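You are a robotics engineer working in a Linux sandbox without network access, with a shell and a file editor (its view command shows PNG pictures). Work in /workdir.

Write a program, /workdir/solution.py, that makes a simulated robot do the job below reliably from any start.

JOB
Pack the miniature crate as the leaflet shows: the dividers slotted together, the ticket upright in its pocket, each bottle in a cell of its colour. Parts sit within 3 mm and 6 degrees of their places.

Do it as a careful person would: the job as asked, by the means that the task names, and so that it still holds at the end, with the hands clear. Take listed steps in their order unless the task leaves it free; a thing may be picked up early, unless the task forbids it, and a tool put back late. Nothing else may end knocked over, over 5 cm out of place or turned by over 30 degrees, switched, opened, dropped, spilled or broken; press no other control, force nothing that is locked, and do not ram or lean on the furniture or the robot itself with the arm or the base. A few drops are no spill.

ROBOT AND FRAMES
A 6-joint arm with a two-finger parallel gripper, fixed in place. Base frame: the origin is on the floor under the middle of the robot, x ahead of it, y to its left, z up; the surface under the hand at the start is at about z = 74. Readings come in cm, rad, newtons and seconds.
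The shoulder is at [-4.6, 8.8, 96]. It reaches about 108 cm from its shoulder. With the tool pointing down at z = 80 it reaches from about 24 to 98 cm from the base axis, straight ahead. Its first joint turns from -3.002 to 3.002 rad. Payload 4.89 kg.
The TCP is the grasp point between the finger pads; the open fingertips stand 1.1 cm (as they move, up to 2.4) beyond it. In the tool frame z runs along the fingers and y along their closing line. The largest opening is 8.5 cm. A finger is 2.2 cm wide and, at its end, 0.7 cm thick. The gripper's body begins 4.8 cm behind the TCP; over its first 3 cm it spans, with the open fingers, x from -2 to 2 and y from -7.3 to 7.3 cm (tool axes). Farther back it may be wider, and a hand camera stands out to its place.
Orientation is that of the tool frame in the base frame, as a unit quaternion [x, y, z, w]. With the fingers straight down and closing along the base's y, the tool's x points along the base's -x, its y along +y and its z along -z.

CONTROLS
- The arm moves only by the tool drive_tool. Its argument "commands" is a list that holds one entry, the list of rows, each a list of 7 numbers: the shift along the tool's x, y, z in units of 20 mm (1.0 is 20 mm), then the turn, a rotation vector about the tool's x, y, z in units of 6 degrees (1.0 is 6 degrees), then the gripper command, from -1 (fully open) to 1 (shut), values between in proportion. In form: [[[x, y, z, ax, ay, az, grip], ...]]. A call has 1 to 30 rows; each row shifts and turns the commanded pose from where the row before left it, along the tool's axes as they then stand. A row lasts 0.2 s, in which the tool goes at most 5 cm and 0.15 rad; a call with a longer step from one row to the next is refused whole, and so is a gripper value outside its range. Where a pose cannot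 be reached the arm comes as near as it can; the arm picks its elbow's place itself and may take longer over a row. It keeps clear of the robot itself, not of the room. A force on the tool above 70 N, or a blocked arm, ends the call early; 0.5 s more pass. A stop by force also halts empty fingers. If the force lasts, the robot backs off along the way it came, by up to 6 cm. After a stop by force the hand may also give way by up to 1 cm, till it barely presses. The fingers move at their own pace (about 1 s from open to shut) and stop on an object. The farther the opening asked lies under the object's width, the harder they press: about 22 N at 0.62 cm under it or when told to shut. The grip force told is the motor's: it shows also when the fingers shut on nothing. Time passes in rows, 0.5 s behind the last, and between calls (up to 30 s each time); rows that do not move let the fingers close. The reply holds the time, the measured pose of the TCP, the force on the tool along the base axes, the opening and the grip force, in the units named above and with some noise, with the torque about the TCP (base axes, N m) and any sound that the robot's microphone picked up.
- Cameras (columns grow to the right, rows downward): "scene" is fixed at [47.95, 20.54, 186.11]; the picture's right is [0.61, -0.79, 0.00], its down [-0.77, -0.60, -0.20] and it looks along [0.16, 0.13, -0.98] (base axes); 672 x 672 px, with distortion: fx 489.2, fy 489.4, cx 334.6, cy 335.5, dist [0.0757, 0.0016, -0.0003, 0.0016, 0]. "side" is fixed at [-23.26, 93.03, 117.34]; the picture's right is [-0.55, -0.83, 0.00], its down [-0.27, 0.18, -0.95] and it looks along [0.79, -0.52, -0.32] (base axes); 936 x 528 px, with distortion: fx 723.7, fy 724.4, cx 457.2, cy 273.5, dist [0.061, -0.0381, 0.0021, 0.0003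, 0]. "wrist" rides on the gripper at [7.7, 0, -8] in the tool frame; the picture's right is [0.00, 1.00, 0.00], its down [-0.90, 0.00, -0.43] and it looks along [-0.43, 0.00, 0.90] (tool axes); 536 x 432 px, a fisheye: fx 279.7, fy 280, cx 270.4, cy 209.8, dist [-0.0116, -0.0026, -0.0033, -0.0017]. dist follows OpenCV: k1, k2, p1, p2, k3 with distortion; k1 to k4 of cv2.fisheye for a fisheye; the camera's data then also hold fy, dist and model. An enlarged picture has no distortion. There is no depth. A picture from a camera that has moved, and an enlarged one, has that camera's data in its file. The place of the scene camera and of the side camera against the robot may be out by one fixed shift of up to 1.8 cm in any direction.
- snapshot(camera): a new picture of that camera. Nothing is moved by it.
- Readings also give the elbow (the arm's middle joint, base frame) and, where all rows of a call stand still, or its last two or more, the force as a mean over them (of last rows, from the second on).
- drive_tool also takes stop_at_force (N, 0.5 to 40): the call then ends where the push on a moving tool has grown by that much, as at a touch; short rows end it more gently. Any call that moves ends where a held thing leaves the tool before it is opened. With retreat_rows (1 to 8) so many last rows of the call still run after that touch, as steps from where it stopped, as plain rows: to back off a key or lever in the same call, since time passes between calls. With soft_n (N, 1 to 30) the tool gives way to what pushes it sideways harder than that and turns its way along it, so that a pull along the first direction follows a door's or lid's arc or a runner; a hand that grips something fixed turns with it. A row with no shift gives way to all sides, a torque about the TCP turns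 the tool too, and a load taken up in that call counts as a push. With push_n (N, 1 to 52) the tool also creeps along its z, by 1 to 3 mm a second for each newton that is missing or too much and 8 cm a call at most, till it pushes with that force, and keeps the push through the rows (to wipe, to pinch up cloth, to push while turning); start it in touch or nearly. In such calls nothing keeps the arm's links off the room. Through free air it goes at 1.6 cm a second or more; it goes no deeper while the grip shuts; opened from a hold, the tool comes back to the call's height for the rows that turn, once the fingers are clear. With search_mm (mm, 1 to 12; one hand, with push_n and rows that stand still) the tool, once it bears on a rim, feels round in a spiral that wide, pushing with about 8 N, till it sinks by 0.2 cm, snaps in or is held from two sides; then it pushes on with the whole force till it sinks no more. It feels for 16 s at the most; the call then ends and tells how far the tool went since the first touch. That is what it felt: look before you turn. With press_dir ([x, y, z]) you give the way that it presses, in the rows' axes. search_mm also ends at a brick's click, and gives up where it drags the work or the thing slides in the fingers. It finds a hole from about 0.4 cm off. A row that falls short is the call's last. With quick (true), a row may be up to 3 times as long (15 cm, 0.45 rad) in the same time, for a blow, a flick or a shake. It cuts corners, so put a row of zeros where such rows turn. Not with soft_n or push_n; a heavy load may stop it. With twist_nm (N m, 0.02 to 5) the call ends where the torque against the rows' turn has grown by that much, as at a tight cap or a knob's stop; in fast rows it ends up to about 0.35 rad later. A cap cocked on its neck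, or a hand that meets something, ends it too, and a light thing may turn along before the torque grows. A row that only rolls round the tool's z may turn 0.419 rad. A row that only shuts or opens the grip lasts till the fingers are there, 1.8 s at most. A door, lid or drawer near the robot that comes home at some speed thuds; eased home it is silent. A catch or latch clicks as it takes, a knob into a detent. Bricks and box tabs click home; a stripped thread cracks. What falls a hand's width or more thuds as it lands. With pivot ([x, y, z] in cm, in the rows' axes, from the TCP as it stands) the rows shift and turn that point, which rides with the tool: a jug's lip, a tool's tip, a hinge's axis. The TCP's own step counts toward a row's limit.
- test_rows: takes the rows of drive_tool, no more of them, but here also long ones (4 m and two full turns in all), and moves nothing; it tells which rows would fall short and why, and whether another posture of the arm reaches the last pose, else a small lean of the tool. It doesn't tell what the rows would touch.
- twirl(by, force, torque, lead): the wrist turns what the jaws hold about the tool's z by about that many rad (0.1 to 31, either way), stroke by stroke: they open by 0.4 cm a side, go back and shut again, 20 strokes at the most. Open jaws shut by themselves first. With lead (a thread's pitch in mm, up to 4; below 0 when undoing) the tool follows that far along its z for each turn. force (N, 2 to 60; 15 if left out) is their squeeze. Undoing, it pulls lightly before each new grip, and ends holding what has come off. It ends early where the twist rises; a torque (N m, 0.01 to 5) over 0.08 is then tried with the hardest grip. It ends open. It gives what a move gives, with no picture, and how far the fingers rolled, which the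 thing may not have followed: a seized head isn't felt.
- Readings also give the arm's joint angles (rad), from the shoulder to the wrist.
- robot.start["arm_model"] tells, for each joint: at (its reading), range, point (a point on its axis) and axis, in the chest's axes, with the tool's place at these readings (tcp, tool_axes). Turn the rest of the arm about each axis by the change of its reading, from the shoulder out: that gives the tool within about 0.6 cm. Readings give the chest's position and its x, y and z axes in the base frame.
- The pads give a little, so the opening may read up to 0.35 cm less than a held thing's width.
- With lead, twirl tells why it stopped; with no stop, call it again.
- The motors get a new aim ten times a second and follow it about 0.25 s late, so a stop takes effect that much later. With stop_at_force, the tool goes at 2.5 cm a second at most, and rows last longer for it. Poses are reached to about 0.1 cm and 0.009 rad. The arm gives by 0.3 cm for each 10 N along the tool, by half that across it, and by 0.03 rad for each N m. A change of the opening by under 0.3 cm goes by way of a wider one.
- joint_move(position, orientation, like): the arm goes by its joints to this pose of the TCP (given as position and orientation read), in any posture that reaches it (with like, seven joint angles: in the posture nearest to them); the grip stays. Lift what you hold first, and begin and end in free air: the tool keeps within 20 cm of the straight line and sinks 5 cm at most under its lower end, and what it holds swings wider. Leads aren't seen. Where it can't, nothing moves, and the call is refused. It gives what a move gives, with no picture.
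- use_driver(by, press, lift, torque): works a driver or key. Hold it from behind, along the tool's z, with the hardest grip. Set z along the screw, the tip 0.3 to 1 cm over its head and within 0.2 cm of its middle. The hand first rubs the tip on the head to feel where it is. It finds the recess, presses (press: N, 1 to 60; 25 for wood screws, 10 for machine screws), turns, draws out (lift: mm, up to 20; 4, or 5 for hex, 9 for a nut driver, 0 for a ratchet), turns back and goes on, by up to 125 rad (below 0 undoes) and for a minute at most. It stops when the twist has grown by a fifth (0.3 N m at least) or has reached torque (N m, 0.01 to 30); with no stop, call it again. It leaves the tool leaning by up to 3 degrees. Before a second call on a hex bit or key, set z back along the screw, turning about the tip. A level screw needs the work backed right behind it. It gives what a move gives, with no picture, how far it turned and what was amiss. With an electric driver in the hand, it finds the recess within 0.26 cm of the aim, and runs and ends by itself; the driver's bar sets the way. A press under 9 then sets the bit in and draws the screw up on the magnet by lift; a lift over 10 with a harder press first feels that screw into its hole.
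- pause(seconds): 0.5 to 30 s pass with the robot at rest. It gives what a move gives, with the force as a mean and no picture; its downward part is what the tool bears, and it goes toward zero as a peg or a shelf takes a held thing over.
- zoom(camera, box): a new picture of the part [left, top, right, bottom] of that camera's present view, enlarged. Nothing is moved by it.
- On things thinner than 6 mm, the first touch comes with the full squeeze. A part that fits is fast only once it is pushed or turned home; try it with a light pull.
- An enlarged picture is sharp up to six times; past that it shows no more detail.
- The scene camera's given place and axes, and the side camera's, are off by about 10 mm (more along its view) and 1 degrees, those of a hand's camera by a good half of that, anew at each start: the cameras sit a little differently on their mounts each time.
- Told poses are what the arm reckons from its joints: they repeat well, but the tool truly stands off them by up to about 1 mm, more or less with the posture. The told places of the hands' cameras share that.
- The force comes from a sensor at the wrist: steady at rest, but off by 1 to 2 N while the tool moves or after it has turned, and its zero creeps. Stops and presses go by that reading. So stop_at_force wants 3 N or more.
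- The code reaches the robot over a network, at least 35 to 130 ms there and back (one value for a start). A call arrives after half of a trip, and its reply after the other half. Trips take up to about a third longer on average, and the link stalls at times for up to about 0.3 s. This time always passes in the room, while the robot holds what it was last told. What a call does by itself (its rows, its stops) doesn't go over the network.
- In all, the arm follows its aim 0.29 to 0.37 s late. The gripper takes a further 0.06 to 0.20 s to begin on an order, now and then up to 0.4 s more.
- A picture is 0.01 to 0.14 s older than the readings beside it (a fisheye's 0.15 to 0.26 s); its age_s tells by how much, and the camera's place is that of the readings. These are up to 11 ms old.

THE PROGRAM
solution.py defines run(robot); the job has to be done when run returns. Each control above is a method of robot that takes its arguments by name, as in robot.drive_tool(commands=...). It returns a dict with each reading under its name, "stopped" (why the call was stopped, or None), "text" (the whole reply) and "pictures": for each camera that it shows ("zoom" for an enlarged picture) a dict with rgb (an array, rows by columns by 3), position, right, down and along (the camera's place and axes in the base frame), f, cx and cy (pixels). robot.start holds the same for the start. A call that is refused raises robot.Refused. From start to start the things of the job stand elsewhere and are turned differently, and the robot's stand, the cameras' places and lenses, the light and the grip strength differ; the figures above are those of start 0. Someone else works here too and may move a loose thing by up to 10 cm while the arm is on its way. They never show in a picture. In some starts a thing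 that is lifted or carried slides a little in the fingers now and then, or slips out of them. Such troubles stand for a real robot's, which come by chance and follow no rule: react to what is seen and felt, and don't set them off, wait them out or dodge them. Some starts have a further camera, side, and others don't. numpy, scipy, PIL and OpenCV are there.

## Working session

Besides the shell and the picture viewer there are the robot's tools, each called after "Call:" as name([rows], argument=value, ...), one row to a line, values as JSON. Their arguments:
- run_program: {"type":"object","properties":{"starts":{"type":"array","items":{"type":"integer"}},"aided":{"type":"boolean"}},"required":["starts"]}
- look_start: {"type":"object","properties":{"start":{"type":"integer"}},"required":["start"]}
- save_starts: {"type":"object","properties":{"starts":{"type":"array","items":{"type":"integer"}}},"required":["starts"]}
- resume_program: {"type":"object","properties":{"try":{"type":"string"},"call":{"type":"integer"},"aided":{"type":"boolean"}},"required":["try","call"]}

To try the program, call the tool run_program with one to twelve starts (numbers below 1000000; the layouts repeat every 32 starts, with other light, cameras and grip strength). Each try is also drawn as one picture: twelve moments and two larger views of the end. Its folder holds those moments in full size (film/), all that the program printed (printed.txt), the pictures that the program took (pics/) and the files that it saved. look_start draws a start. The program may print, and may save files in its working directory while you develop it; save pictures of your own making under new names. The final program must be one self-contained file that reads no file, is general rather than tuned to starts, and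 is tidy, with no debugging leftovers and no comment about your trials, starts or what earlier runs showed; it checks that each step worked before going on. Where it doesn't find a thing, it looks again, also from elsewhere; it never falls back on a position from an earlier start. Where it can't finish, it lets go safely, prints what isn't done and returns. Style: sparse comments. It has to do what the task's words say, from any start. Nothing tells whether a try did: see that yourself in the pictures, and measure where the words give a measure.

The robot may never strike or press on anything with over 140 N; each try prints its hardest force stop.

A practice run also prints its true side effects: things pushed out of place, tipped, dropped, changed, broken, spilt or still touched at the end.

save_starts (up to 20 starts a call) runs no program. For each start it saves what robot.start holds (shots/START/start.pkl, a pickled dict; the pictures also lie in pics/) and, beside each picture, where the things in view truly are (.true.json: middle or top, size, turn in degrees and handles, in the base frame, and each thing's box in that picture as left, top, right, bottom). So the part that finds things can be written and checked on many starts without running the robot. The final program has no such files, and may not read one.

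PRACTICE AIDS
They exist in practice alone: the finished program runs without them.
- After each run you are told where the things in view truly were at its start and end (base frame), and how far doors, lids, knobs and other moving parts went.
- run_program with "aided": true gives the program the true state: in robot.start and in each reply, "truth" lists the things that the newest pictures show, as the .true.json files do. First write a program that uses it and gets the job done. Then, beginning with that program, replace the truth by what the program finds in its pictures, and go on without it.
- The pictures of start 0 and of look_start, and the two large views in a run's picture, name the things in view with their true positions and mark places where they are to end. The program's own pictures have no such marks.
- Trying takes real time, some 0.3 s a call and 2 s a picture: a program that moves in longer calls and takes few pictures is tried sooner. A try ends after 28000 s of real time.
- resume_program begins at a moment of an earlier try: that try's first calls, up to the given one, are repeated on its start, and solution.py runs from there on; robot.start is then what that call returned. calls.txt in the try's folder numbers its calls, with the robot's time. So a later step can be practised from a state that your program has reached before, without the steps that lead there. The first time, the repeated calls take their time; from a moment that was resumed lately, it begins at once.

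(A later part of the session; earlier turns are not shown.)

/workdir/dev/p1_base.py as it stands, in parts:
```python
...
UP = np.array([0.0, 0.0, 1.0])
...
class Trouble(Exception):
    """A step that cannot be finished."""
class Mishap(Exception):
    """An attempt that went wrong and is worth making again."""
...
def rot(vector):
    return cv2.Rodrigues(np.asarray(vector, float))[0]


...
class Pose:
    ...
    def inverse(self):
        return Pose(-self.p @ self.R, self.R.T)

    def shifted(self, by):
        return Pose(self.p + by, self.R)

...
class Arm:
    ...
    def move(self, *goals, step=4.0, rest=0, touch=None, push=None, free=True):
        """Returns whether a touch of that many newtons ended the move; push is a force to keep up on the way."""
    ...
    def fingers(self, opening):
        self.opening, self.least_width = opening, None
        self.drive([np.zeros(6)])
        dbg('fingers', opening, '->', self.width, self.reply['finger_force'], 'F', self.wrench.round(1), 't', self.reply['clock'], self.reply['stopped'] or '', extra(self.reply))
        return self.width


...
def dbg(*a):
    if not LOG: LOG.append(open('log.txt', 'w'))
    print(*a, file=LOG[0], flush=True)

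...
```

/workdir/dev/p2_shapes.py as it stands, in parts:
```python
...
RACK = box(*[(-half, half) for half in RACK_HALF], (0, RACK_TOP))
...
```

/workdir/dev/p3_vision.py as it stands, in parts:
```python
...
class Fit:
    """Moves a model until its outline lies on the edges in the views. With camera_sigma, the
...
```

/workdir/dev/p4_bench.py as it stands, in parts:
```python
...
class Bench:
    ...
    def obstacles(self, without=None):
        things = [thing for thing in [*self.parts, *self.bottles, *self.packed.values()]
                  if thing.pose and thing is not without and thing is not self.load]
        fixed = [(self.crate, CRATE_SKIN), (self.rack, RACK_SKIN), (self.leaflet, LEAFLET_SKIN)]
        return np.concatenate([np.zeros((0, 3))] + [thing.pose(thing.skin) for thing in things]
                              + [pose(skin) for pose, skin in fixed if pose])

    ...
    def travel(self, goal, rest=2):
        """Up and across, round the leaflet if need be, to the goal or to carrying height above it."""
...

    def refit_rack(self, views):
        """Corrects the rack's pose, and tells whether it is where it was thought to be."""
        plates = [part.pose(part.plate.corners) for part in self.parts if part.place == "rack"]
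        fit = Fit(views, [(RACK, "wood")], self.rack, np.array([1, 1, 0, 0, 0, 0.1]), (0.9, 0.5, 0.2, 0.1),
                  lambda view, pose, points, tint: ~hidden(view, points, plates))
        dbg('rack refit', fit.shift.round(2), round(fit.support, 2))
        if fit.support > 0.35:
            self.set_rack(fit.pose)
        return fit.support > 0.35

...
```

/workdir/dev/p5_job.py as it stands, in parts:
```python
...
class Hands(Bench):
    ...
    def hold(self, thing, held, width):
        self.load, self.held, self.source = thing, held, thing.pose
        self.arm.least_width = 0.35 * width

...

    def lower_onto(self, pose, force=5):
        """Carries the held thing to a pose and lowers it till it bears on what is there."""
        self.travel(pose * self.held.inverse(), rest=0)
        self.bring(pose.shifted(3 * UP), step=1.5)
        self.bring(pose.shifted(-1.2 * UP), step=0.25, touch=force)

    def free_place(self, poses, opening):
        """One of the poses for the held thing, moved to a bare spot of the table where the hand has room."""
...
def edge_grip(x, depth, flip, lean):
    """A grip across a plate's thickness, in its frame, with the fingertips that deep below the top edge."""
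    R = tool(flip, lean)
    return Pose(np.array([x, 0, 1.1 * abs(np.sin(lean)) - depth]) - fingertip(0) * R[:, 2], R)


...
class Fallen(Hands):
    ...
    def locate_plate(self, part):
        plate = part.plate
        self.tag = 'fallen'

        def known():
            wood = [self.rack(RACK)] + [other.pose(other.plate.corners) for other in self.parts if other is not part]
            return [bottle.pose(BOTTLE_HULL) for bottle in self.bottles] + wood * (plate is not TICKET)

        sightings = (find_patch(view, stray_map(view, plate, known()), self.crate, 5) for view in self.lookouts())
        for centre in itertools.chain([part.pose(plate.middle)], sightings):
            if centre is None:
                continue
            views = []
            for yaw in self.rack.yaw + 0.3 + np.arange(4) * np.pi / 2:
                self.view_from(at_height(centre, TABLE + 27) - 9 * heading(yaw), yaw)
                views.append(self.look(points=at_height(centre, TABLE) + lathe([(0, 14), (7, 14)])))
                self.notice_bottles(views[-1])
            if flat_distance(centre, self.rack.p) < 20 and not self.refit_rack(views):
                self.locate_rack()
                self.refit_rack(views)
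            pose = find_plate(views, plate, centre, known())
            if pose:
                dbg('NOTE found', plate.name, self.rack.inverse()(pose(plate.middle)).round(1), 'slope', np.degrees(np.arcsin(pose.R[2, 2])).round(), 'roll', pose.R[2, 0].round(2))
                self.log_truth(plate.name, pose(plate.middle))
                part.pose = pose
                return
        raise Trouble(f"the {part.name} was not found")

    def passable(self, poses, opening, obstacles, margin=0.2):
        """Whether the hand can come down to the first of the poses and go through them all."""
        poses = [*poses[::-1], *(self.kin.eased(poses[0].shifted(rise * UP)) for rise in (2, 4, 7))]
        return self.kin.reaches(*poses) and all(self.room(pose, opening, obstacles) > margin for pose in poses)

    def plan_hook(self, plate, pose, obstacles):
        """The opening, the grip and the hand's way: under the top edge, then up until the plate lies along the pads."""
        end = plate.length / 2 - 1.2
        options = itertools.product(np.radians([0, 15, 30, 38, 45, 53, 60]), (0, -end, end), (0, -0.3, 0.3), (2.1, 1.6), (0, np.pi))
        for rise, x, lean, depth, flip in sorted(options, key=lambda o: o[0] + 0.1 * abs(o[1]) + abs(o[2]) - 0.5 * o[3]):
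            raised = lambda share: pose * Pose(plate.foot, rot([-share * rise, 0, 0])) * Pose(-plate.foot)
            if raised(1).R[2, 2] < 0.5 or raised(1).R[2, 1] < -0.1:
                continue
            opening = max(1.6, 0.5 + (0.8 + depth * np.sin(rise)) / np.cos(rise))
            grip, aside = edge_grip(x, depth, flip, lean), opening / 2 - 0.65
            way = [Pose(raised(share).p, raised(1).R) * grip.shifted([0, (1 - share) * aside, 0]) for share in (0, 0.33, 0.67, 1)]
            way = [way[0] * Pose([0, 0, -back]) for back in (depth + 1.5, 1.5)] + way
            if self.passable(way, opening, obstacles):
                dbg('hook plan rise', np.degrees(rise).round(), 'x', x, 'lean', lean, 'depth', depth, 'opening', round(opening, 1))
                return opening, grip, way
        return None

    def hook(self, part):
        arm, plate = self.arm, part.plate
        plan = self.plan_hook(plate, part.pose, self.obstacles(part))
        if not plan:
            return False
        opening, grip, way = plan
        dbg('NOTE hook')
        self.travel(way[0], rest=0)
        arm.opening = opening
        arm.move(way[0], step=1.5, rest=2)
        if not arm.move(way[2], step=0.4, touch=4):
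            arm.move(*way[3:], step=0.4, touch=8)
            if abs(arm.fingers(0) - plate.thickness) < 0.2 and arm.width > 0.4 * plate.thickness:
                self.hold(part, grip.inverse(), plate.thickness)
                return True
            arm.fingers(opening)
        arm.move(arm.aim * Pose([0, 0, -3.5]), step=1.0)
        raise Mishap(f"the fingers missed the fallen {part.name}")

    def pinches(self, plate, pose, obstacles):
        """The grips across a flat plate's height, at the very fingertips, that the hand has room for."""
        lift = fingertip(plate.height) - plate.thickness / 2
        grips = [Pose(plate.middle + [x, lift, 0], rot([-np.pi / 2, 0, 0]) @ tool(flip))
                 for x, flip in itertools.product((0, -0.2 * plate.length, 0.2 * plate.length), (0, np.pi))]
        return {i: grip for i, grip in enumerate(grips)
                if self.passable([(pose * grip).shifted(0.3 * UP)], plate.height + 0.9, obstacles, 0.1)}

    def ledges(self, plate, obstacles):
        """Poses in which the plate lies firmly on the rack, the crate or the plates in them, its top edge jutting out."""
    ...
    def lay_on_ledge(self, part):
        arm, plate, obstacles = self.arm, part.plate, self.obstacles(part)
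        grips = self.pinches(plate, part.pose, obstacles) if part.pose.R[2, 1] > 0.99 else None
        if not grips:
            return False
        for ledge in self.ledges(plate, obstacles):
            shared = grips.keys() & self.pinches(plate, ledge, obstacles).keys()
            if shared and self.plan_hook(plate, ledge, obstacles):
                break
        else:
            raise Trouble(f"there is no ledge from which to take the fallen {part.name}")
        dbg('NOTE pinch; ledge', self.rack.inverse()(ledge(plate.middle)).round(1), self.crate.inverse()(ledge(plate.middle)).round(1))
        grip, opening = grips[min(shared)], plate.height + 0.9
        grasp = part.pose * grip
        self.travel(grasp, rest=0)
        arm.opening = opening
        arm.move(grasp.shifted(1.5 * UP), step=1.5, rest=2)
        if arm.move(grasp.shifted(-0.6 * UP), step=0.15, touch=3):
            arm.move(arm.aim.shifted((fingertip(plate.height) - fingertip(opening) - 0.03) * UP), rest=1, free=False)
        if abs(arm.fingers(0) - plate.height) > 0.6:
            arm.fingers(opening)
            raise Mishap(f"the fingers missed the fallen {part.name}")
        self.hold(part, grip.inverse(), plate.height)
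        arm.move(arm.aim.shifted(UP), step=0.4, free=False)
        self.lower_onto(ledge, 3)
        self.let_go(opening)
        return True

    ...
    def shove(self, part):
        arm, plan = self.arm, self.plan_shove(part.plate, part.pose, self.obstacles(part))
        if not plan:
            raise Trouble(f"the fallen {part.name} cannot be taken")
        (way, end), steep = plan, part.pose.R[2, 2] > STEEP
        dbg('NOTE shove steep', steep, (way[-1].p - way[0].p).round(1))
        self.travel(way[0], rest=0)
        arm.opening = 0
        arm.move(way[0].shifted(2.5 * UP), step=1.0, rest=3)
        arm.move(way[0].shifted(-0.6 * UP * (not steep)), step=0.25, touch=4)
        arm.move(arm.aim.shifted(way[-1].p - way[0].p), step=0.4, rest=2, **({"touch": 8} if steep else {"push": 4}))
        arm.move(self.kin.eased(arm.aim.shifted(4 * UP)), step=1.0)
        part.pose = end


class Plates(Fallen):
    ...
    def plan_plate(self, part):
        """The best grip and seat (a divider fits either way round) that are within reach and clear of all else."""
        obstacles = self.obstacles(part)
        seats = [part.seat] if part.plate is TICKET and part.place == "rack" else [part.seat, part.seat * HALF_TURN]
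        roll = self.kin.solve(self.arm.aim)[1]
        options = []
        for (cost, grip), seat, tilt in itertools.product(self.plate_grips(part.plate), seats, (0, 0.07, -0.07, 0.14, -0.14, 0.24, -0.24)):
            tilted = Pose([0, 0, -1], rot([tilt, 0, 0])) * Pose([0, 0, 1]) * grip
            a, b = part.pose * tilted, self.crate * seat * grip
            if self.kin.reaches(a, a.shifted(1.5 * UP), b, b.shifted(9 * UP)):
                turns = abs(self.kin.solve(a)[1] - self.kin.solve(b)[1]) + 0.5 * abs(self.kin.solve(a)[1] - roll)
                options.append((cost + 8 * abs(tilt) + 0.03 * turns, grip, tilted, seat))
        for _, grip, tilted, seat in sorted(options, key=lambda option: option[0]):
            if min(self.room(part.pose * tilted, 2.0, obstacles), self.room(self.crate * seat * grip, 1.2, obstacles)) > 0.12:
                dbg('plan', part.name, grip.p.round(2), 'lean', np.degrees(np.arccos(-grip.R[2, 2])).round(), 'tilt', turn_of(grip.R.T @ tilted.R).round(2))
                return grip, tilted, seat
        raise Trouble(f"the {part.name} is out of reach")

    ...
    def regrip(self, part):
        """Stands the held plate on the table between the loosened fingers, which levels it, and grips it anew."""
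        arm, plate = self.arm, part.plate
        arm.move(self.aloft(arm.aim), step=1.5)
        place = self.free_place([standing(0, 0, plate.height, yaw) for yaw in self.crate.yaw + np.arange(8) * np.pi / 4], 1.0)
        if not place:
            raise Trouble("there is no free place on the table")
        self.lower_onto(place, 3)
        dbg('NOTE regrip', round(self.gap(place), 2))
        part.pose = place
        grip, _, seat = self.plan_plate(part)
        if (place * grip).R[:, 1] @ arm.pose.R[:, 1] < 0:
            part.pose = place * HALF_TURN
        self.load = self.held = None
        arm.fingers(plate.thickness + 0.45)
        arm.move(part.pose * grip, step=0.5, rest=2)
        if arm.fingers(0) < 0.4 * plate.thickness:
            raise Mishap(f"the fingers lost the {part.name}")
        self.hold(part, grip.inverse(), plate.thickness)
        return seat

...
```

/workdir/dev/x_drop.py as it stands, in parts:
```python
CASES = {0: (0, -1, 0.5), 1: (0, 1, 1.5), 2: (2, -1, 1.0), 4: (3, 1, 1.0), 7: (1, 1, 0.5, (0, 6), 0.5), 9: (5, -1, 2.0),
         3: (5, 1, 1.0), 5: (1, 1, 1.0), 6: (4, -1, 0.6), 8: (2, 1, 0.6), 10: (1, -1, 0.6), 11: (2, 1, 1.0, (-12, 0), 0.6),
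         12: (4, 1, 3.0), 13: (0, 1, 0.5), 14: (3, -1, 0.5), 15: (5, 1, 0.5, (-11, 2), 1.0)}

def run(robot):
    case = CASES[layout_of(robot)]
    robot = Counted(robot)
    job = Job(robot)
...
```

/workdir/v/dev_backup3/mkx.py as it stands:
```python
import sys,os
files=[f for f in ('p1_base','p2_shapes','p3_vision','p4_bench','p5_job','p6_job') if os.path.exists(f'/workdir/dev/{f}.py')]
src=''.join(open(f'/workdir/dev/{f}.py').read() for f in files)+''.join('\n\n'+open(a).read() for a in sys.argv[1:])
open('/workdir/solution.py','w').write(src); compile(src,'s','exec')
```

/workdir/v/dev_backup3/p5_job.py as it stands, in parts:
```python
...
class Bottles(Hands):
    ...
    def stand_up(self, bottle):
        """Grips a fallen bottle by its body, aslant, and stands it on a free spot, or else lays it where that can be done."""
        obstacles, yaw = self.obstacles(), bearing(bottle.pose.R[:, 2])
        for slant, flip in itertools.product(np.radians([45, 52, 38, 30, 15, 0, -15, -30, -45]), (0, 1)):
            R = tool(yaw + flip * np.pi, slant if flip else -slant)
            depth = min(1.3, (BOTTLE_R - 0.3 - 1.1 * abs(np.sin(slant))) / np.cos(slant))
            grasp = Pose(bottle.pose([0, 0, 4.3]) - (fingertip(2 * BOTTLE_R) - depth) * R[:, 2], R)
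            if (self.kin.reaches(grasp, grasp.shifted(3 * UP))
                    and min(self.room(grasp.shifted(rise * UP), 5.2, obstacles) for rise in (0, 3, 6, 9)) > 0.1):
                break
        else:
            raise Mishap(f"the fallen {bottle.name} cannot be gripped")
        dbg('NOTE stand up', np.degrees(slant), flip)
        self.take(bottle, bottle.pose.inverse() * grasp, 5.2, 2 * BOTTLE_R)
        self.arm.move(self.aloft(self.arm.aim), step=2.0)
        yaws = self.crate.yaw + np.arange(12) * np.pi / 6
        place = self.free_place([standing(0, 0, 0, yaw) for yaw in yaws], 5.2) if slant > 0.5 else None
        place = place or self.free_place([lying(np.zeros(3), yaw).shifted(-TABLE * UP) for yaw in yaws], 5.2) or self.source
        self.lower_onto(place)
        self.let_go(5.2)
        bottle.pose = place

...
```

```bash
cd /workdir/dev && cat > ed.py <<'EOF'
def sub(f, pairs):
    s=open('/workdir/dev/'+f).read()
    for a,b in pairs:
        assert s.count(a)==1,(f,a,s.count(a))
        s=s.replace(a,b)
    open('/workdir/dev/'+f,'w').write(s)
def between(f,a,b,new):
    s=open('/workdir/dev/'+f).read()
    i=s.index(a); j=s.index(b,i) if b else len(s)
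    open('/workdir/dev/'+f,'w').write(s[:i]+new+s[j:])
EOF
python3 - <<'EOF'
from ed import *
between('p5_job.py','    def plan_hook','    def pinches','''    def plan_hook(self, plate, pose, obstacles):
        """How far the plate has to be raised, the opening, the grip and the hand's way: under the top edge,
        then up until shutting the fingers lays the plate along the pads."""
        end = plate.length / 2 - 1.2
        raised = lambda angle: pose * Pose(plate.foot, rot([-angle, 0, 0])) * Pose(-plate.foot)
        options = itertools.product(np.radians([0, 15, 30, 38, 45, 52]), (0, -end, end), (0, -0.3, 0.3), (2.1, 1.6), (0, np.pi))
        for rise, x, lean, depth, flip in sorted(options, key=lambda o: o[0] + 0.1 * abs(o[1]) + abs(o[2]) - 0.5 * o[3]):
            R = raised(rise).R
            if R[2, 2] < 0.5 or R[2, 1] < -0.1:
                continue
            opening = max(1.5, 0.5 + (0.8 + depth * np.sin(rise)) / np.cos(rise))
            grip, play = edge_grip(x, depth, flip, lean), (opening - plate.thickness) / 2
            way = [Pose(pose.p, R) * grip.shifted([0, play - 0.5, back]) for back in (depth + 1.5, 1.5, 0)]
            for angle in np.linspace(0, max(0, rise - play / plate.height), 4) if rise else ():
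                way.append(Pose(raised(angle).p, R) * grip.shifted([0, play, 0]))
            if self.passable(way, opening, obstacles):
                dbg('hook plan rise', np.degrees(rise).round(), 'x', x, 'lean', lean, 'depth', depth, 'opening', round(opening, 1))
                return rise + abs(lean) - depth, opening, grip, way
        return None

    def hook(self, part):
        arm, plate = self.arm, part.plate
        plan = self.plan_hook(plate, part.pose, self.obstacles(part))
        if not plan:
            return False
        _, opening, grip, way = plan
        dbg('NOTE hook')
        self.travel(way[0], rest=0)
        arm.opening = opening
        arm.move(way[0], step=1.5, rest=3)
        if not arm.move(way[2], step=0.4, touch=6):
            arm.move(*way[2:], step=0.4, touch=8)
            if 0.4 * plate.thickness < arm.fingers(0) < plate.thickness + 0.2:
                self.hold(part, grip.inverse(), plate.thickness)
                return True
            arm.fingers(opening)
        arm.move(arm.aim * Pose([0, 0, -3.5]), step=1.0)
        raise Mishap(f"the fingers missed the fallen {part.name}")

''')
between('p5_job.py','        for ledge in self.ledges(plate, obstacles):',"        dbg('NOTE pinch",'''        options = []
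        for ledge in self.ledges(plate, obstacles):
            shared = grips.keys() & self.pinches(plate, ledge, obstacles).keys()
            plan = shared and self.plan_hook(plate, ledge, obstacles)
            if plan:
                options.append((plan[0], grips[min(shared)], ledge))
        if not options:
            raise Trouble(f"there is no ledge from which to take the fallen {part.name}")
        _, grip, ledge = min(options, key=lambda option: option[0])
''')
sub('p5_job.py',[
('''        grip, opening = grips[min(shared)], plate.height + 0.9
        grasp = part.pose * grip
''','''        grasp, opening = part.pose * grip, plate.height + 0.9
'''),
('''        arm.move(grasp.shifted(1.5 * UP), step=1.5, rest=2)
        if arm.move(grasp.shifted(-0.6 * UP), step=0.15, touch=3):''','''        arm.move(grasp.shifted(1.2 * UP), step=1.5, rest=3)
        if arm.move(grasp.shifted(-0.6 * UP), step=0.15, touch=6):'''),
('self.lower_onto(ledge, 3)','self.lower_onto(ledge)'),
('self.lower_onto(place, 3)','self.lower_onto(place)'),
('step=0.25, touch=4)\n        arm.move(arm.aim.shifted(way','step=0.25, touch=6)\n        arm.move(arm.aim.shifted(way'),
('''    def lower_onto(self, pose, force=5):''','''    def lower_onto(self, pose):'''),
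('step=0.25, touch=force)\n\n    def free_place','step=0.2, touch=5)\n\n    def free_place'),
('''                part.pose = pose
                return
''','''                part.pose = pose
                self.refit_rack(views, [pose(plate.corners)])
                return
'''),
])
sub('p4_bench.py',[
('def refit_rack(self, views):','def refit_rack(self, views, cover=()):'),
('''plates = [part.pose(part.plate.corners) for part in self.parts if part.place == "rack"]
        fit = Fit(views, [(RACK, "wood")], self.rack, np.array([1, 1, 0, 0, 0, 0.1]), (0.9, 0.5, 0.2, 0.1),''',
'''plates = [*cover, *(part.pose(part.plate.corners) for part in self.parts if part.place == "rack")]
        fit = Fit(views, [(RACK, "wood")], self.rack, np.array([0.5, 0.5, 0, 0, 0, 0.05]), (0.55, 0.3, 0.15, 0.1),'''),
])
EOF
grep -n "miss \[.*touch\|stopped in row.* 3 *$" /workdir/runs/015_start7/log.txt | cut -c1-90 | head; python3 mkx.py x_common.py x_drop.py
```

```text
142:move [39.52 72.36 75.28] miss [ 0.07 -0.05  1.67] [0.    0.006 0.015] F [-0.1 -0.1 -0.
176:move [39.51 72.35 75.24] miss [0.04 0.06 1.65] [ 0.002 -0.004 -0.015] F [-0.6 -0.3 -0.
210:move [39.5  72.36 75.25] miss [0.02 0.   1.32] [-0.003 -0.    -0.013] F [ 0.5 -0.1 -0.
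244:move [39.51 72.36 75.26] miss [-0.03  0.03  1.11] [ 0.001  0.001 -0.01 ] F [ 0.   0.5 
278:move [39.54 72.34 75.24] miss [0.05 0.08 1.09] [-0.002 -0.003 -0.015] F [-0.1  0.3 -1.
341:move [40.31 71.33 75.24] miss [0.06 0.03 0.48] [ 0.003 -0.001 -0.004] F [-0.7 -0.8  0.
```

Call:
run_program(starts=[1,2,4,9,3], aided=true)

```text
start 1: the program ran to its end; ended at 398 s after 184 calls; force stops 1, the hardest at 70 N; side effects: none; picture: runs/016_start1/film.png
truly, at the start (base frame, cm): long divider middle [35.0, 82.0, 77.6], turned -29.0 degrees; long divider middle [36.9, 85.5, 77.6], turned -29.0 degrees; short divider middle [29.2, 71.5, 77.6], turned -29.0 degrees; short divider middle [31.2, 75.0, 77.6], turned -29.0 degrees; short divider middle [33.1, 78.5, 77.6], turned -29.0 degrees; batch ticket middle [27.3, 68.1, 77.9], turned -29.0 degrees; round red miniature middle [61.2, 24.6, 78.9], turned 166.0 degrees; round blue miniature middle [50.9, 39.4, 78.9], turned -111.0 degrees; round white miniature middle [66.1, 31.7, 78.9], turned 102.0 degrees; round red miniature middle [56.0, 66.4, 78.9], turned -135.0 degrees; round blue miniature middle [44.0, 32.7, 78.9], turned 155.0 degrees; round white miniature middle [78.5, 54.6, 78.9], turned 159.0 degrees; round red miniature middle [59.0, 60.2, 78.9], turned -30.0 degrees; round blue miniature middle [84.2, 29.5, 78.9], turned 155.0 degrees; round white miniature middle [73.9, 17.9, 78.9], turned 148.0 degrees; round red miniature middle [76.5, 45.5, 78.9], turned -158.0 degrees
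truly, at the end (base frame, cm): long divider middle [35.1, 82.1, 77.6], turned -29.0 degrees; long divider middle [45.6, 57.0, 77.4], turned -45.0 degrees; short divider middle [29.3, 71.6, 77.6], turned -29.0 degrees; short divider middle [31.2, 75.1, 77.6], turned -29.0 degrees; short divider middle [33.2, 78.6, 77.6], turned -29.0 degrees; batch ticket middle [27.3, 68.1, 77.9], turned -29.0 degrees; round red miniature middle [61.2, 24.6, 78.9], turned 166.0 degrees; round blue miniature middle [50.9, 39.4, 78.9], turned -111.0 degrees; round white miniature middle [66.1, 31.7, 78.9], turned 102.0 degrees; round red miniature middle [56.0, 66.4, 78.9], turned -135.0 degrees; round blue miniature middle [44.0, 32.7, 78.9], turned 155.0 degrees; round white miniature middle [78.5, 54.6, 78.9], turned 159.0 degrees; round red miniature middle [59.0, 60.2, 78.9], turned -30.0 degrees; round blue miniature middle [84.2, 29.5, 78.9], turned 155.0 degrees; round white miniature middle [73.9, 17.9, 78.9], turned 148.0 degrees; round red miniature middle [76.5, 45.5, 78.9], turned -158.0 degrees
dropped long divider call 31
Trying again: stopped in row 15: the force on the tool passed its limit at 70 N (the readings are from after the stop); the commanded pose is now the measured one.
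Trying again: the arm fell short.
Trying again: the arm fell short.
Trying again: the arm fell short.
Trying again: the arm fell short.
Trying again: the arm fell short.
Trying again: the arm fell short.
Trying again: the arm fell short.
Trying again: the arm fell short.
RECOVERED

start 2: the program ran to its end; ended at 224 s after 123 calls; force stops 0; side effects: none; picture: runs/016_start2/film.png
truly, at the start (base frame, cm): long divider middle [33.7, 87.7, 77.6], turned -62.0 degrees; long divider middle [37.3, 89.6, 77.6], turned -62.0 degrees; short divider middle [23.1, 82.1, 77.6], turned -62.0 degrees; short divider middle [26.7, 84.0, 77.6], turned -62.0 degrees; short divider middle [30.2, 85.9, 77.6], turned -62.0 degrees; batch ticket middle [19.7, 80.3, 77.9], turned -62.0 degrees; round red miniature middle [51.3, 28.7, 78.9], turned 7.0 degrees; round blue miniature middle [63.4, 66.9, 78.9], turned 99.0 degrees; round white miniature middle [48.8, 75.2, 78.9], turned 33.0 degrees; round red miniature middle [52.5, 43.5, 78.9], turned 115.0 degrees; round blue miniature middle [39.8, 48.8, 78.9], turned -105.0 degrees; round white miniature middle [77.4, 48.2, 78.9], turned 4.0 degrees; round red miniature middle [64.1, 28.9, 78.9], turned -10.0 degrees; round blue miniature middle [54.4, 58.7, 78.9], turned -86.0 degrees; round white miniature middle [70.4, 52.6, 78.9], turned 62.0 degrees; round red miniature middle [64.7, 57.4, 78.9], turned 124.0 degrees
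truly, at the end (base frame, cm): long divider middle [39.3, 64.7, 77.4], turned -45.0 degrees; long divider middle [42.2, 67.6, 77.4], turned -45.0 degrees; short divider middle [22.8, 81.9, 77.6], turned -62.0 degrees; short divider middle [26.3, 83.8, 77.6], turned -62.0 degrees; short divider middle [40.7, 66.1, 77.4], turned -135.0 degrees; batch ticket middle [19.2, 80.0, 77.9], turned -62.0 degrees; round red miniature middle [51.3, 28.7, 78.9], turned 7.0 degrees; round blue miniature middle [63.4, 66.9, 78.9], turned 99.0 degrees; round white miniature middle [48.8, 75.2, 78.9], turned 33.0 degrees; round red miniature middle [52.5, 43.5, 78.9], turned 115.0 degrees; round blue miniature middle [39.8, 48.8, 78.9], turned -105.0 degrees; round white miniature middle [77.4, 48.2, 78.9], turned 4.0 degrees; round red miniature middle [64.1, 28.9, 78.9], turned -10.0 degrees; round blue miniature middle [54.4, 58.7, 78.9], turned -86.0 degrees; round white miniature middle [70.4, 52.6, 78.9], turned 62.0 degrees; round red miniature middle [64.7, 57.4, 78.9], turned 124.0 degrees
dropped short divider call 83
RECOVERED

start 4: the program ran to its end; ended at 345 s after 192 calls; force stops 0; side effects: none; picture: runs/016_start4/film.png
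truly, at the start (base frame, cm): long divider middle [24.4, 92.8, 77.6], turned -44.0 degrees; long divider middle [27.2, 95.7, 77.6], turned -44.0 degrees; short divider middle [16.1, 84.2, 77.6], turned -44.0 degrees; short divider middle [18.9, 87.1, 77.6], turned -44.0 degrees; short divider middle [21.6, 90.0, 77.6], turned -44.0 degrees; batch ticket middle [13.4, 81.3, 77.9], turned -44.0 degrees; round red miniature middle [32.9, 56.7, 78.9], turned 124.0 degrees; round blue miniature middle [52.5, 30.4, 78.9], turned -62.0 degrees; round white miniature middle [59.4, 65.2, 78.9], turned 94.0 degrees; round red miniature middle [28.5, 79.8, 78.9], turned -42.0 degrees; round blue miniature middle [37.3, 51.3, 78.9], turned -81.0 degrees; round white miniature middle [68.7, 63.9, 78.9], turned 35.0 degrees; round red miniature middle [69.5, 33.7, 78.9], turned -17.0 degrees; round blue miniature middle [59.2, 39.9, 78.9], turned -75.0 degrees; round white miniature middle [76.5, 51.2, 78.9], turned -91.0 degrees; round red miniature middle [50.7, 52.7, 78.9], turned -175.0 degrees
truly, at the end (base frame, cm): long divider middle [39.3, 64.7, 77.4], turned -45.0 degrees; long divider middle [42.2, 67.7, 77.4], turned -45.0 degrees; short divider middle [16.2, 84.2, 77.6], turned -43.0 degrees; short divider middle [43.6, 63.3, 77.4], turned -135.0 degrees; short divider middle [40.7, 66.2, 77.4], turned 45.0 degrees; batch ticket middle [13.4, 81.3, 77.9], turned -44.0 degrees; round red miniature middle [32.9, 56.7, 78.9], turned 124.0 degrees; round blue miniature middle [52.5, 30.4, 78.9], turned -62.0 degrees; round white miniature middle [59.4, 65.2, 78.9], turned 94.0 degrees; round red miniature middle [28.5, 79.8, 78.9], turned -42.0 degrees; round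 blue miniature middle [37.3, 51.3, 78.9], turned -81.0 degrees; round white miniature middle [68.7, 63.9, 78.9], turned 35.0 degrees; round red miniature middle [69.5, 33.7, 78.9], turned -17.0 degrees; round blue miniature middle [59.2, 39.9, 78.9], turned -75.0 degrees; round white miniature middle [76.5, 51.2, 78.9], turned -91.0 degrees; round red miniature middle [50.7, 52.7, 78.9], turned -175.0 degrees
dropped short divider call 124
RECOVERED

start 9: the program ran to its end; ended at 1036 s after 456 calls; force stops 1, the hardest at 70 N; side effects: none; picture: runs/016_start9/film.png
truly, at the start (base frame, cm): long divider middle [27.0, 69.6, 77.6], turned -25.0 degrees; long divider middle [28.7, 73.3, 77.6], turned -25.0 degrees; short divider middle [21.9, 58.8, 77.6], turned -25.0 degrees; short divider middle [23.6, 62.4, 77.6], turned -25.0 degrees; short divider middle [25.3, 66.0, 77.6], turned -25.0 degrees; batch ticket middle [20.3, 55.3, 77.9], turned -25.0 degrees; round red miniature middle [84.6, 26.5, 78.9], turned 122.0 degrees; round blue miniature middle [63.5, 62.6, 78.9], turned 91.0 degrees; round white miniature middle [58.7, 57.6, 78.9], turned 100.0 degrees; round red miniature middle [36.5, 46.4, 78.9], turned 61.0 degrees; round blue miniature middle [68.8, 38.7, 78.9], turned 144.0 degrees; round white miniature middle [61.7, 18.1, 78.9], turned 109.0 degrees; round red miniature middle [45.0, 30.2, 78.9], turned 79.0 degrees; round blue miniature middle [73.0, 33.4, 78.9], turned 164.0 degrees; round white miniature middle [55.1, 63.9, 78.9], turned 113.0 degrees; round red miniature middle [75.0, 45.5, 78.9], turned 147.0 degrees
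truly, at the end (base frame, cm): long divider middle [46.4, 50.5, 77.4], turned -45.0 degrees; long divider middle [49.3, 53.4, 77.4], turned -45.0 degrees; short divider middle [45.0, 54.9, 77.4], turned 45.0 degrees; short divider middle [50.7, 49.1, 77.4], turned -135.0 degrees; short divider middle [47.8, 52.0, 77.4], turned -135.0 degrees; batch ticket middle [17.0, 51.6, 74.1], turned -27.0 degrees; round red miniature middle [84.6, 26.5, 78.9], turned 122.0 degrees; round blue miniature middle [63.5, 62.6, 78.9], turned 91.0 degrees; round white miniature middle [58.7, 57.6, 78.9], turned 100.0 degrees; round red miniature middle [36.5, 46.4, 78.9], turned 61.0 degrees; round blue miniature middle [68.8, 38.7, 78.9], turned 144.0 degrees; round white miniature middle [61.7, 18.1, 78.9], turned 109.0 degrees; round red miniature middle [45.0, 30.2, 78.9], turned 79.0 degrees; round blue miniature middle [73.0, 33.4, 78.9], turned 164.0 degrees; round white miniature middle [55.1, 63.9, 78.9], turned 113.0 degrees; round red miniature middle [75.0, 45.5, 78.9], turned 147.0 degrees
dropped ticket call 195
Trying again: the ticket stays out of reach.
Trying again: the fingers missed the fallen ticket.
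Trying again: the fingers missed the fallen ticket.
Trying again: the fingers missed the fallen ticket.
Trying again: the fingers missed the fallen ticket.
Trying again: the fingers missed the fallen ticket.
Trying again: the fingers missed the fallen ticket.
Trying again: the fingers missed the fallen ticket.
Trying again: the fingers missed the fallen ticket.
Trying again: the fingers missed the fallen ticket.
Traceback (most recent call last):
  File "solution.py", line 1802, in run
    job.insist(job.fit_plate, part)
    ~~~~~~~~~~^^^^^^^^^^^^^^^^^^^^^
  File "solution.py", line 1720, in insist
    raise Trouble("too many attempts went wrong")
<run_path>.Trouble: too many attempts went wrong

start 3: the program ran to its end; ended at 850 s after 390 calls; force stops 0; side effects: none; picture: runs/016_start3/film.png
truly, at the start (base frame, cm): long divider middle [31.4, 73.6, 77.6], turned -16.0 degrees; long divider middle [32.5, 77.4, 77.6], turned -16.0 degrees; short divider middle [28.1, 62.0, 77.6], turned -16.0 degrees; short divider middle [29.2, 65.9, 77.6], turned -16.0 degrees; short divider middle [30.3, 69.7, 77.6], turned -16.0 degrees; batch ticket middle [27.1, 58.3, 77.9], turned -16.0 degrees; round red miniature middle [75.2, 52.8, 78.9], turned -24.0 degrees; round blue miniature middle [69.7, 61.6, 78.9], turned -65.0 degrees; round white miniature middle [89.7, 34.7, 78.9], turned 139.0 degrees; round red miniature middle [39.3, 45.2, 78.9], turned -92.0 degrees; round blue miniature middle [94.0, 40.2, 78.9], turned 21.0 degrees; round white miniature middle [65.3, 37.8, 78.9], turned 61.0 degrees; round red miniature middle [54.6, 33.8, 78.9], turned -74.0 degrees; round blue miniature middle [85.0, 31.5, 78.9], turned -123.0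 degrees; round white miniature middle [82.8, 50.2, 78.9], turned -103.0 degrees; round red miniature middle [72.7, 40.2, 78.9], turned -2.0 degrees
truly, at the end (base frame, cm): long divider middle [53.5, 50.5, 77.4], turned -45.0 degrees; long divider middle [56.3, 53.4, 77.4], turned -45.0 degrees; short divider middle [52.0, 54.9, 77.4], turned 45.0 degrees; short divider middle [57.8, 49.1, 77.4], turned 45.0 degrees; short divider middle [54.9, 52.0, 77.4], turned 45.0 degrees; batch ticket middle [32.9, 48.7, 74.1], turned -17.0 degrees; round red miniature middle [75.2, 52.8, 78.9], turned -24.0 degrees; round blue miniature middle [69.7, 61.6, 78.9], turned -65.0 degrees; round white miniature middle [89.7, 34.7, 78.9], turned 139.0 degrees; round red miniature middle [39.3, 45.2, 78.9], turned -92.0 degrees; round blue miniature middle [94.0, 40.2, 78.9], turned 21.0 degrees; round white miniature middle [65.3, 37.8, 78.9], turned 61.0 degrees; round red miniature middle [54.6, 33.8, 78.9], turned -74.0 degrees; round blue miniature middle [85.0, 31.5, 78.9], turned -123.0 degrees; round white miniature middle [82.8, 50.2, 78.9], turned -103.0 degrees; round red miniature middle [72.7, 40.2, 78.9], turned -2.0 degrees
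dropped ticket call 198
Trying again: the fingers missed the fallen ticket.
Trying again: the fingers missed the fallen ticket.
Trying again: the fingers missed the fallen ticket.
Trying again: the fingers missed the fallen ticket.
Trying again: the fingers missed the fallen ticket.
Trying again: the fingers missed the fallen ticket.
Trying again: the fingers missed the fallen ticket.
Trying again: the fingers missed the fallen ticket.
Trying again: the fingers missed the fallen ticket.
Trying again: the fingers missed the fallen ticket.
Traceback (most recent call last):
  File "solution.py", line 1802, in run
    job.insist(job.fit_plate, part)
    ~~~~~~~~~~^^^^^^^^^^^^^^^^^^^^^
  File "solution.py", line 1720, in insist
    raise Trouble("too many attempts went wrong")
<run_path>.Trouble: too many attempts went wrong
```

```bash
cd /workdir/runs; n=$(grep -n "passed its limit" 016_start1/log.txt | head -1 | cut -d: -f1); sed -n "$((n-9)),$((n+9))p" 016_start1/log.txt | cut -c1-235; echo; grep -E "^(NOTE|MISHAP|hook plan)" 016_start1/log.txt | cut -c1-100
```

```text
route 0 3.0
move [37.73 86.05 93.02] miss [ 0.01  0.03 -0.13] [-0.003 -0.003 -0.005] F [ 0.9  1.2 -0.3 -2.  31.   1. ] w 8.53 0.0 t 65.0   
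move [37.27 86.76 93.  ] miss [ 0.04  0.03 -0.17] [-0.001 -0.001 -0.004] F [ 1.4  2.6 -0.6 -2.  67.   0. ] w 8.53 0.1 t 69.5   
  pic 19 wrist fallen call 40
bottles seen 0 known 12 packed 0
rack refit [-0.22  0.59  0.    0.    0.   -0.01] 0.43
find_plate 2.6 [36.85, 84.5, 77.48, 3.02, -0.06, 3.02] [-0.04 -0.28  1.32 -0.08 -0.   -0.  ] 0.34 88
  pic 20 scene fallen call 41
route 0 -0.95
move [71.97 83.5  93.  ] miss [-3.52  0.12  0.88] [0.05  0.03  0.127] F [-2.7 -1.5  1.9  6.  50.  -9. ] w 8.64 1.5 t 75.0 stopped in row 15: the force on the tool passed its limit at 70 N (the  stops so far: 1, the hardest at 70 N
MISHAP stopped in row 15: the force on the tool passed its limit at 70 N (the readings are from after the stop); the commanded pose is now the measured one call 42
route 1 -0.28
move [35.75 85.76 93.  ] miss [-0.09  0.09 -0.14] [-0.002  0.004  0.001] F [ 0.9  1.3 -0.6 -3.  36.   0. ] w 8.53 0.0 t 78.6   stops so far: 1, the hardest at 70 N
  pic 21 wrist fallen call 44
bottles seen 0 known 12 packed 0
route 0 3.0
move [36.76 84.22 93.  ] miss [-0.02  0.04  0.02] [-0.001 -0.001 -0.   ] F [ 0.   0.6 -0.3 -4.   7.   1. ] w 8.53 0.2 t 82.7   stops so far: 1, the hardest at 70 N
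  pic 22 wrist fallen call 46
bottles seen 0 known 12 packed 0

MISHAP stopped in row 15: the force on the tool passed its limit at 70 N (the readings are from afte
MISHAP the arm fell short call 53
MISHAP the arm fell short call 64
MISHAP the arm fell short call 75
MISHAP the arm fell short call 86
MISHAP the arm fell short call 97
MISHAP the arm fell short call 108
MISHAP the arm fell short call 119
MISHAP the arm fell short call 141
NOTE found long divider [-0.2 11.   3.1] slope 79.0 roll 0.0
hook plan rise 0.0 x 0 lean 0 depth 2.1 opening 1.5
NOTE hook
NOTE regrip 0.19
```

```bash
cd /workdir/runs; for s in 9 3; do echo == $s; grep -E "^(NOTE|MISHAP|fingers 0 -> .*ticket)" 016_start$s/log.txt | cut -c1-170 | head -24; done; n=$(grep -n "passed its limit" 016_start9/log.txt | head -1 | cut -d: -f1); sed -n "$((n-4)),$((n+1))p" 016_start9/log.txt | cut -c1-235
```

```text
== 9
fingers 0 -> 0.17 20.3 F [-0.4 -0.5  0.  -8.   1.   0. ] t 296.7   HELD batch ticket [ 1.55 -0.    3.53] tilt 0 z [74.6, 81.2]
NOTE found ticket [ -1.6 -13.7   1.4] slope -23.0 roll 0.0
NOTE shove steep False [-0.2 -4.   0. ]
NOTE found ticket [ -1.6 -13.7   1.4] slope -23.0 roll -0.0
NOTE shove steep False [-0.2 -4.   0. ]
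NOTE found ticket [ -1.6 -13.7   1.4] slope -24.0 roll 0.0
NOTE shove steep False [-0.2 -4.   0. ]
NOTE found ticket [ -1.6 -13.7   1.4] slope -24.0 roll -0.0
NOTE shove steep False [-0.2 -4.   0. ]
NOTE found ticket [ -1.6 -13.7   1.4] slope -24.0 roll -0.0
NOTE shove steep False [-0.2 -4.   0. ]
NOTE found ticket [ -1.6 -13.7   1.4] slope -23.0 roll -0.0
NOTE shove steep False [-0.2 -4.   0. ]
MISHAP the ticket stays out of reach call 279
NOTE found ticket [ -1.6 -13.7   1.4] slope -24.0 roll 0.0
NOTE shove steep False [-0.2 -4.   0. ]
NOTE found ticket [ -1.6 -13.7   1.4] slope -24.0 roll -0.0
NOTE shove steep False [-0.2 -4.   0. ]
NOTE found ticket [ -1.6 -13.7   1.4] slope -23.0 roll -0.01
NOTE shove steep False [-0.2 -4.   0. ]
NOTE found ticket [ -1.8 -23.1   0. ] slope -1.0 roll 0.01
NOTE pinch; ledge [33.3 -3.7  6.5] [7.4 0.  6.5]
fingers 0 -> 1.84 6.2 F [-1.2 -2.7  7.5  4.  -2.  -3. ] t 694.9 stopped in row 1: the force on the tool passed its limit at 70 N (the readings are from after the stop); t
MISHAP the fingers missed the fallen ticket call 336
== 3
fingers 0 -> 0.16 20.0 F [-0.2 -0.8 -0.3 -1.   3.   0. ] t 309.4   HELD batch ticket [ 1.68 -0.01  3.56] tilt 1 z [74.6, 81.2]
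NOTE found ticket [ 0.2 -6.3  2.3] slope 0.0 roll 0.0
NOTE pinch; ledge [21.9 -5.   6.5] [-7.4  0.   6.5]
fingers 0 -> 0.0 7.8 F [ -1.   -3.   14.7  -7.  -10.    0. ] t 358.1   HELD batch ticket [ 0.15 -0.37  2.45] tilt 90 z [76.2, 76.4]
MISHAP the fingers missed the fallen ticket call 213
NOTE found ticket [ 0.3 -6.7  2.3] slope -0.0 roll 0.0
NOTE pinch; ledge [21.9 -4.6  6.5] [-7.4  0.   6.5]
fingers 0 -> 0.0 16.9 F [-0.2  0.4 11.6 -2.  -4.  -1. ] t 400.1   HELD batch ticket [ 0.11 -1.08  2.43] tilt 90 z [76.2, 76.4]
MISHAP the fingers missed the fallen ticket call 228
NOTE found ticket [ 0.3 -7.   2.3] slope -0.0 roll 0.01
NOTE pinch; ledge [21.9 -4.   6.5] [-7.4  0.   6.5]
fingers 0 -> 2.72 8.7 F [ 0.1  1.5  9.9  2.   5.  -2. ] t 441.3   HELD batch ticket [ 0.05 -1.17  2.44] tilt 90 z [76.2, 76.4]
MISHAP the fingers missed the fallen ticket call 243
NOTE found ticket [ 0.3 -7.9  2.3] slope 0.0 roll 0.0
NOTE pinch; ledge [21.8 -3.9  6.5] [-7.4  0.   6.5]
fingers 0 -> 0.0 17.4 F [  0.   -1.   12.9 -23.    7.   -3. ] t 482.6   HELD batch ticket [ 0.16 -0.19  2.46] tilt 90 z [76.2, 76.4]
MISHAP the fingers missed the fallen ticket call 258
NOTE found ticket [ 0.3 -8.3  2.3] slope -0.0 roll 0.01
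NOTE pinch; ledge [21.8 -4.1  6.5] [-7.4  0.   6.5]
fingers 0 -> 3.23 22.3 F [ -0.1   2.7  12.6 -48.   11.   -2. ] t 524.7   HELD batch ticket [ 0.01 -1.55  2.43] tilt 88 z [76.1, 76.5]
MISHAP the fingers missed the fallen ticket call 273
NOTE found ticket [  0.5 -10.8   2.3] slope -0.0 roll 0.01
NOTE pinch; ledge [21.8 -4.   6.5] [-7.4  0.   6.5]
fingers 0 -> 2.4 26.6 F [  0.4   0.3  10.8 -40.   10.    6. ] t 566.7   HELD batch ticket [ 0.12 -1.12  2.26] tilt 44 z [74.0, 78.9]
move [13.05 44.19 86.46] miss [ 0.02 -0.05 -0.04] [-0.004 -0.    -0.005] F [ -1.1   2.1  -2.1 -25.   -9.   -7. ] w 8.53 0.0 t 686.0   
move [13.05 44.19 76.87] miss [ 0.03 -0.01  0.05] [ 0.002 -0.002 -0.005] F [ -1.2   2.2  -1.8 -21.  -15.   -9. ] w 7.51 0.0 t 689.1   
move [13.05 44.19 75.07] miss [ 0.1  -0.02  0.43] [ 0.004 -0.001  0.003] F [ 0.1  0.2  1.7 -6.   2.   1. ] w 7.55 0.4 t 692.4 stopped in row 13: the force on the tool changed by as much as was ask 6 
move [13.05 44.19 75.74] miss [-0.03 -0.04 -0.03] [ 0.002 -0.002  0.003] F [ 0.  -0.3 -0.5  3.   0.  -1. ] w 7.51 0.1 t 693.5   
fingers 0 -> 1.84 6.2 F [-1.2 -2.7  7.5  4.  -2.  -3. ] t 694.9 stopped in row 1: the force on the tool passed its limit at 70 N (the readings are from after the stop); the commanded pose is now the measured one stops so far: 1, the ha
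fingers 7.5 -> 7.51 0.0 F [ 0.1  0.2 -0.2 -1.  -1.   0. ] t 697.3  stops so far: 1, the hardest at 70 N
```

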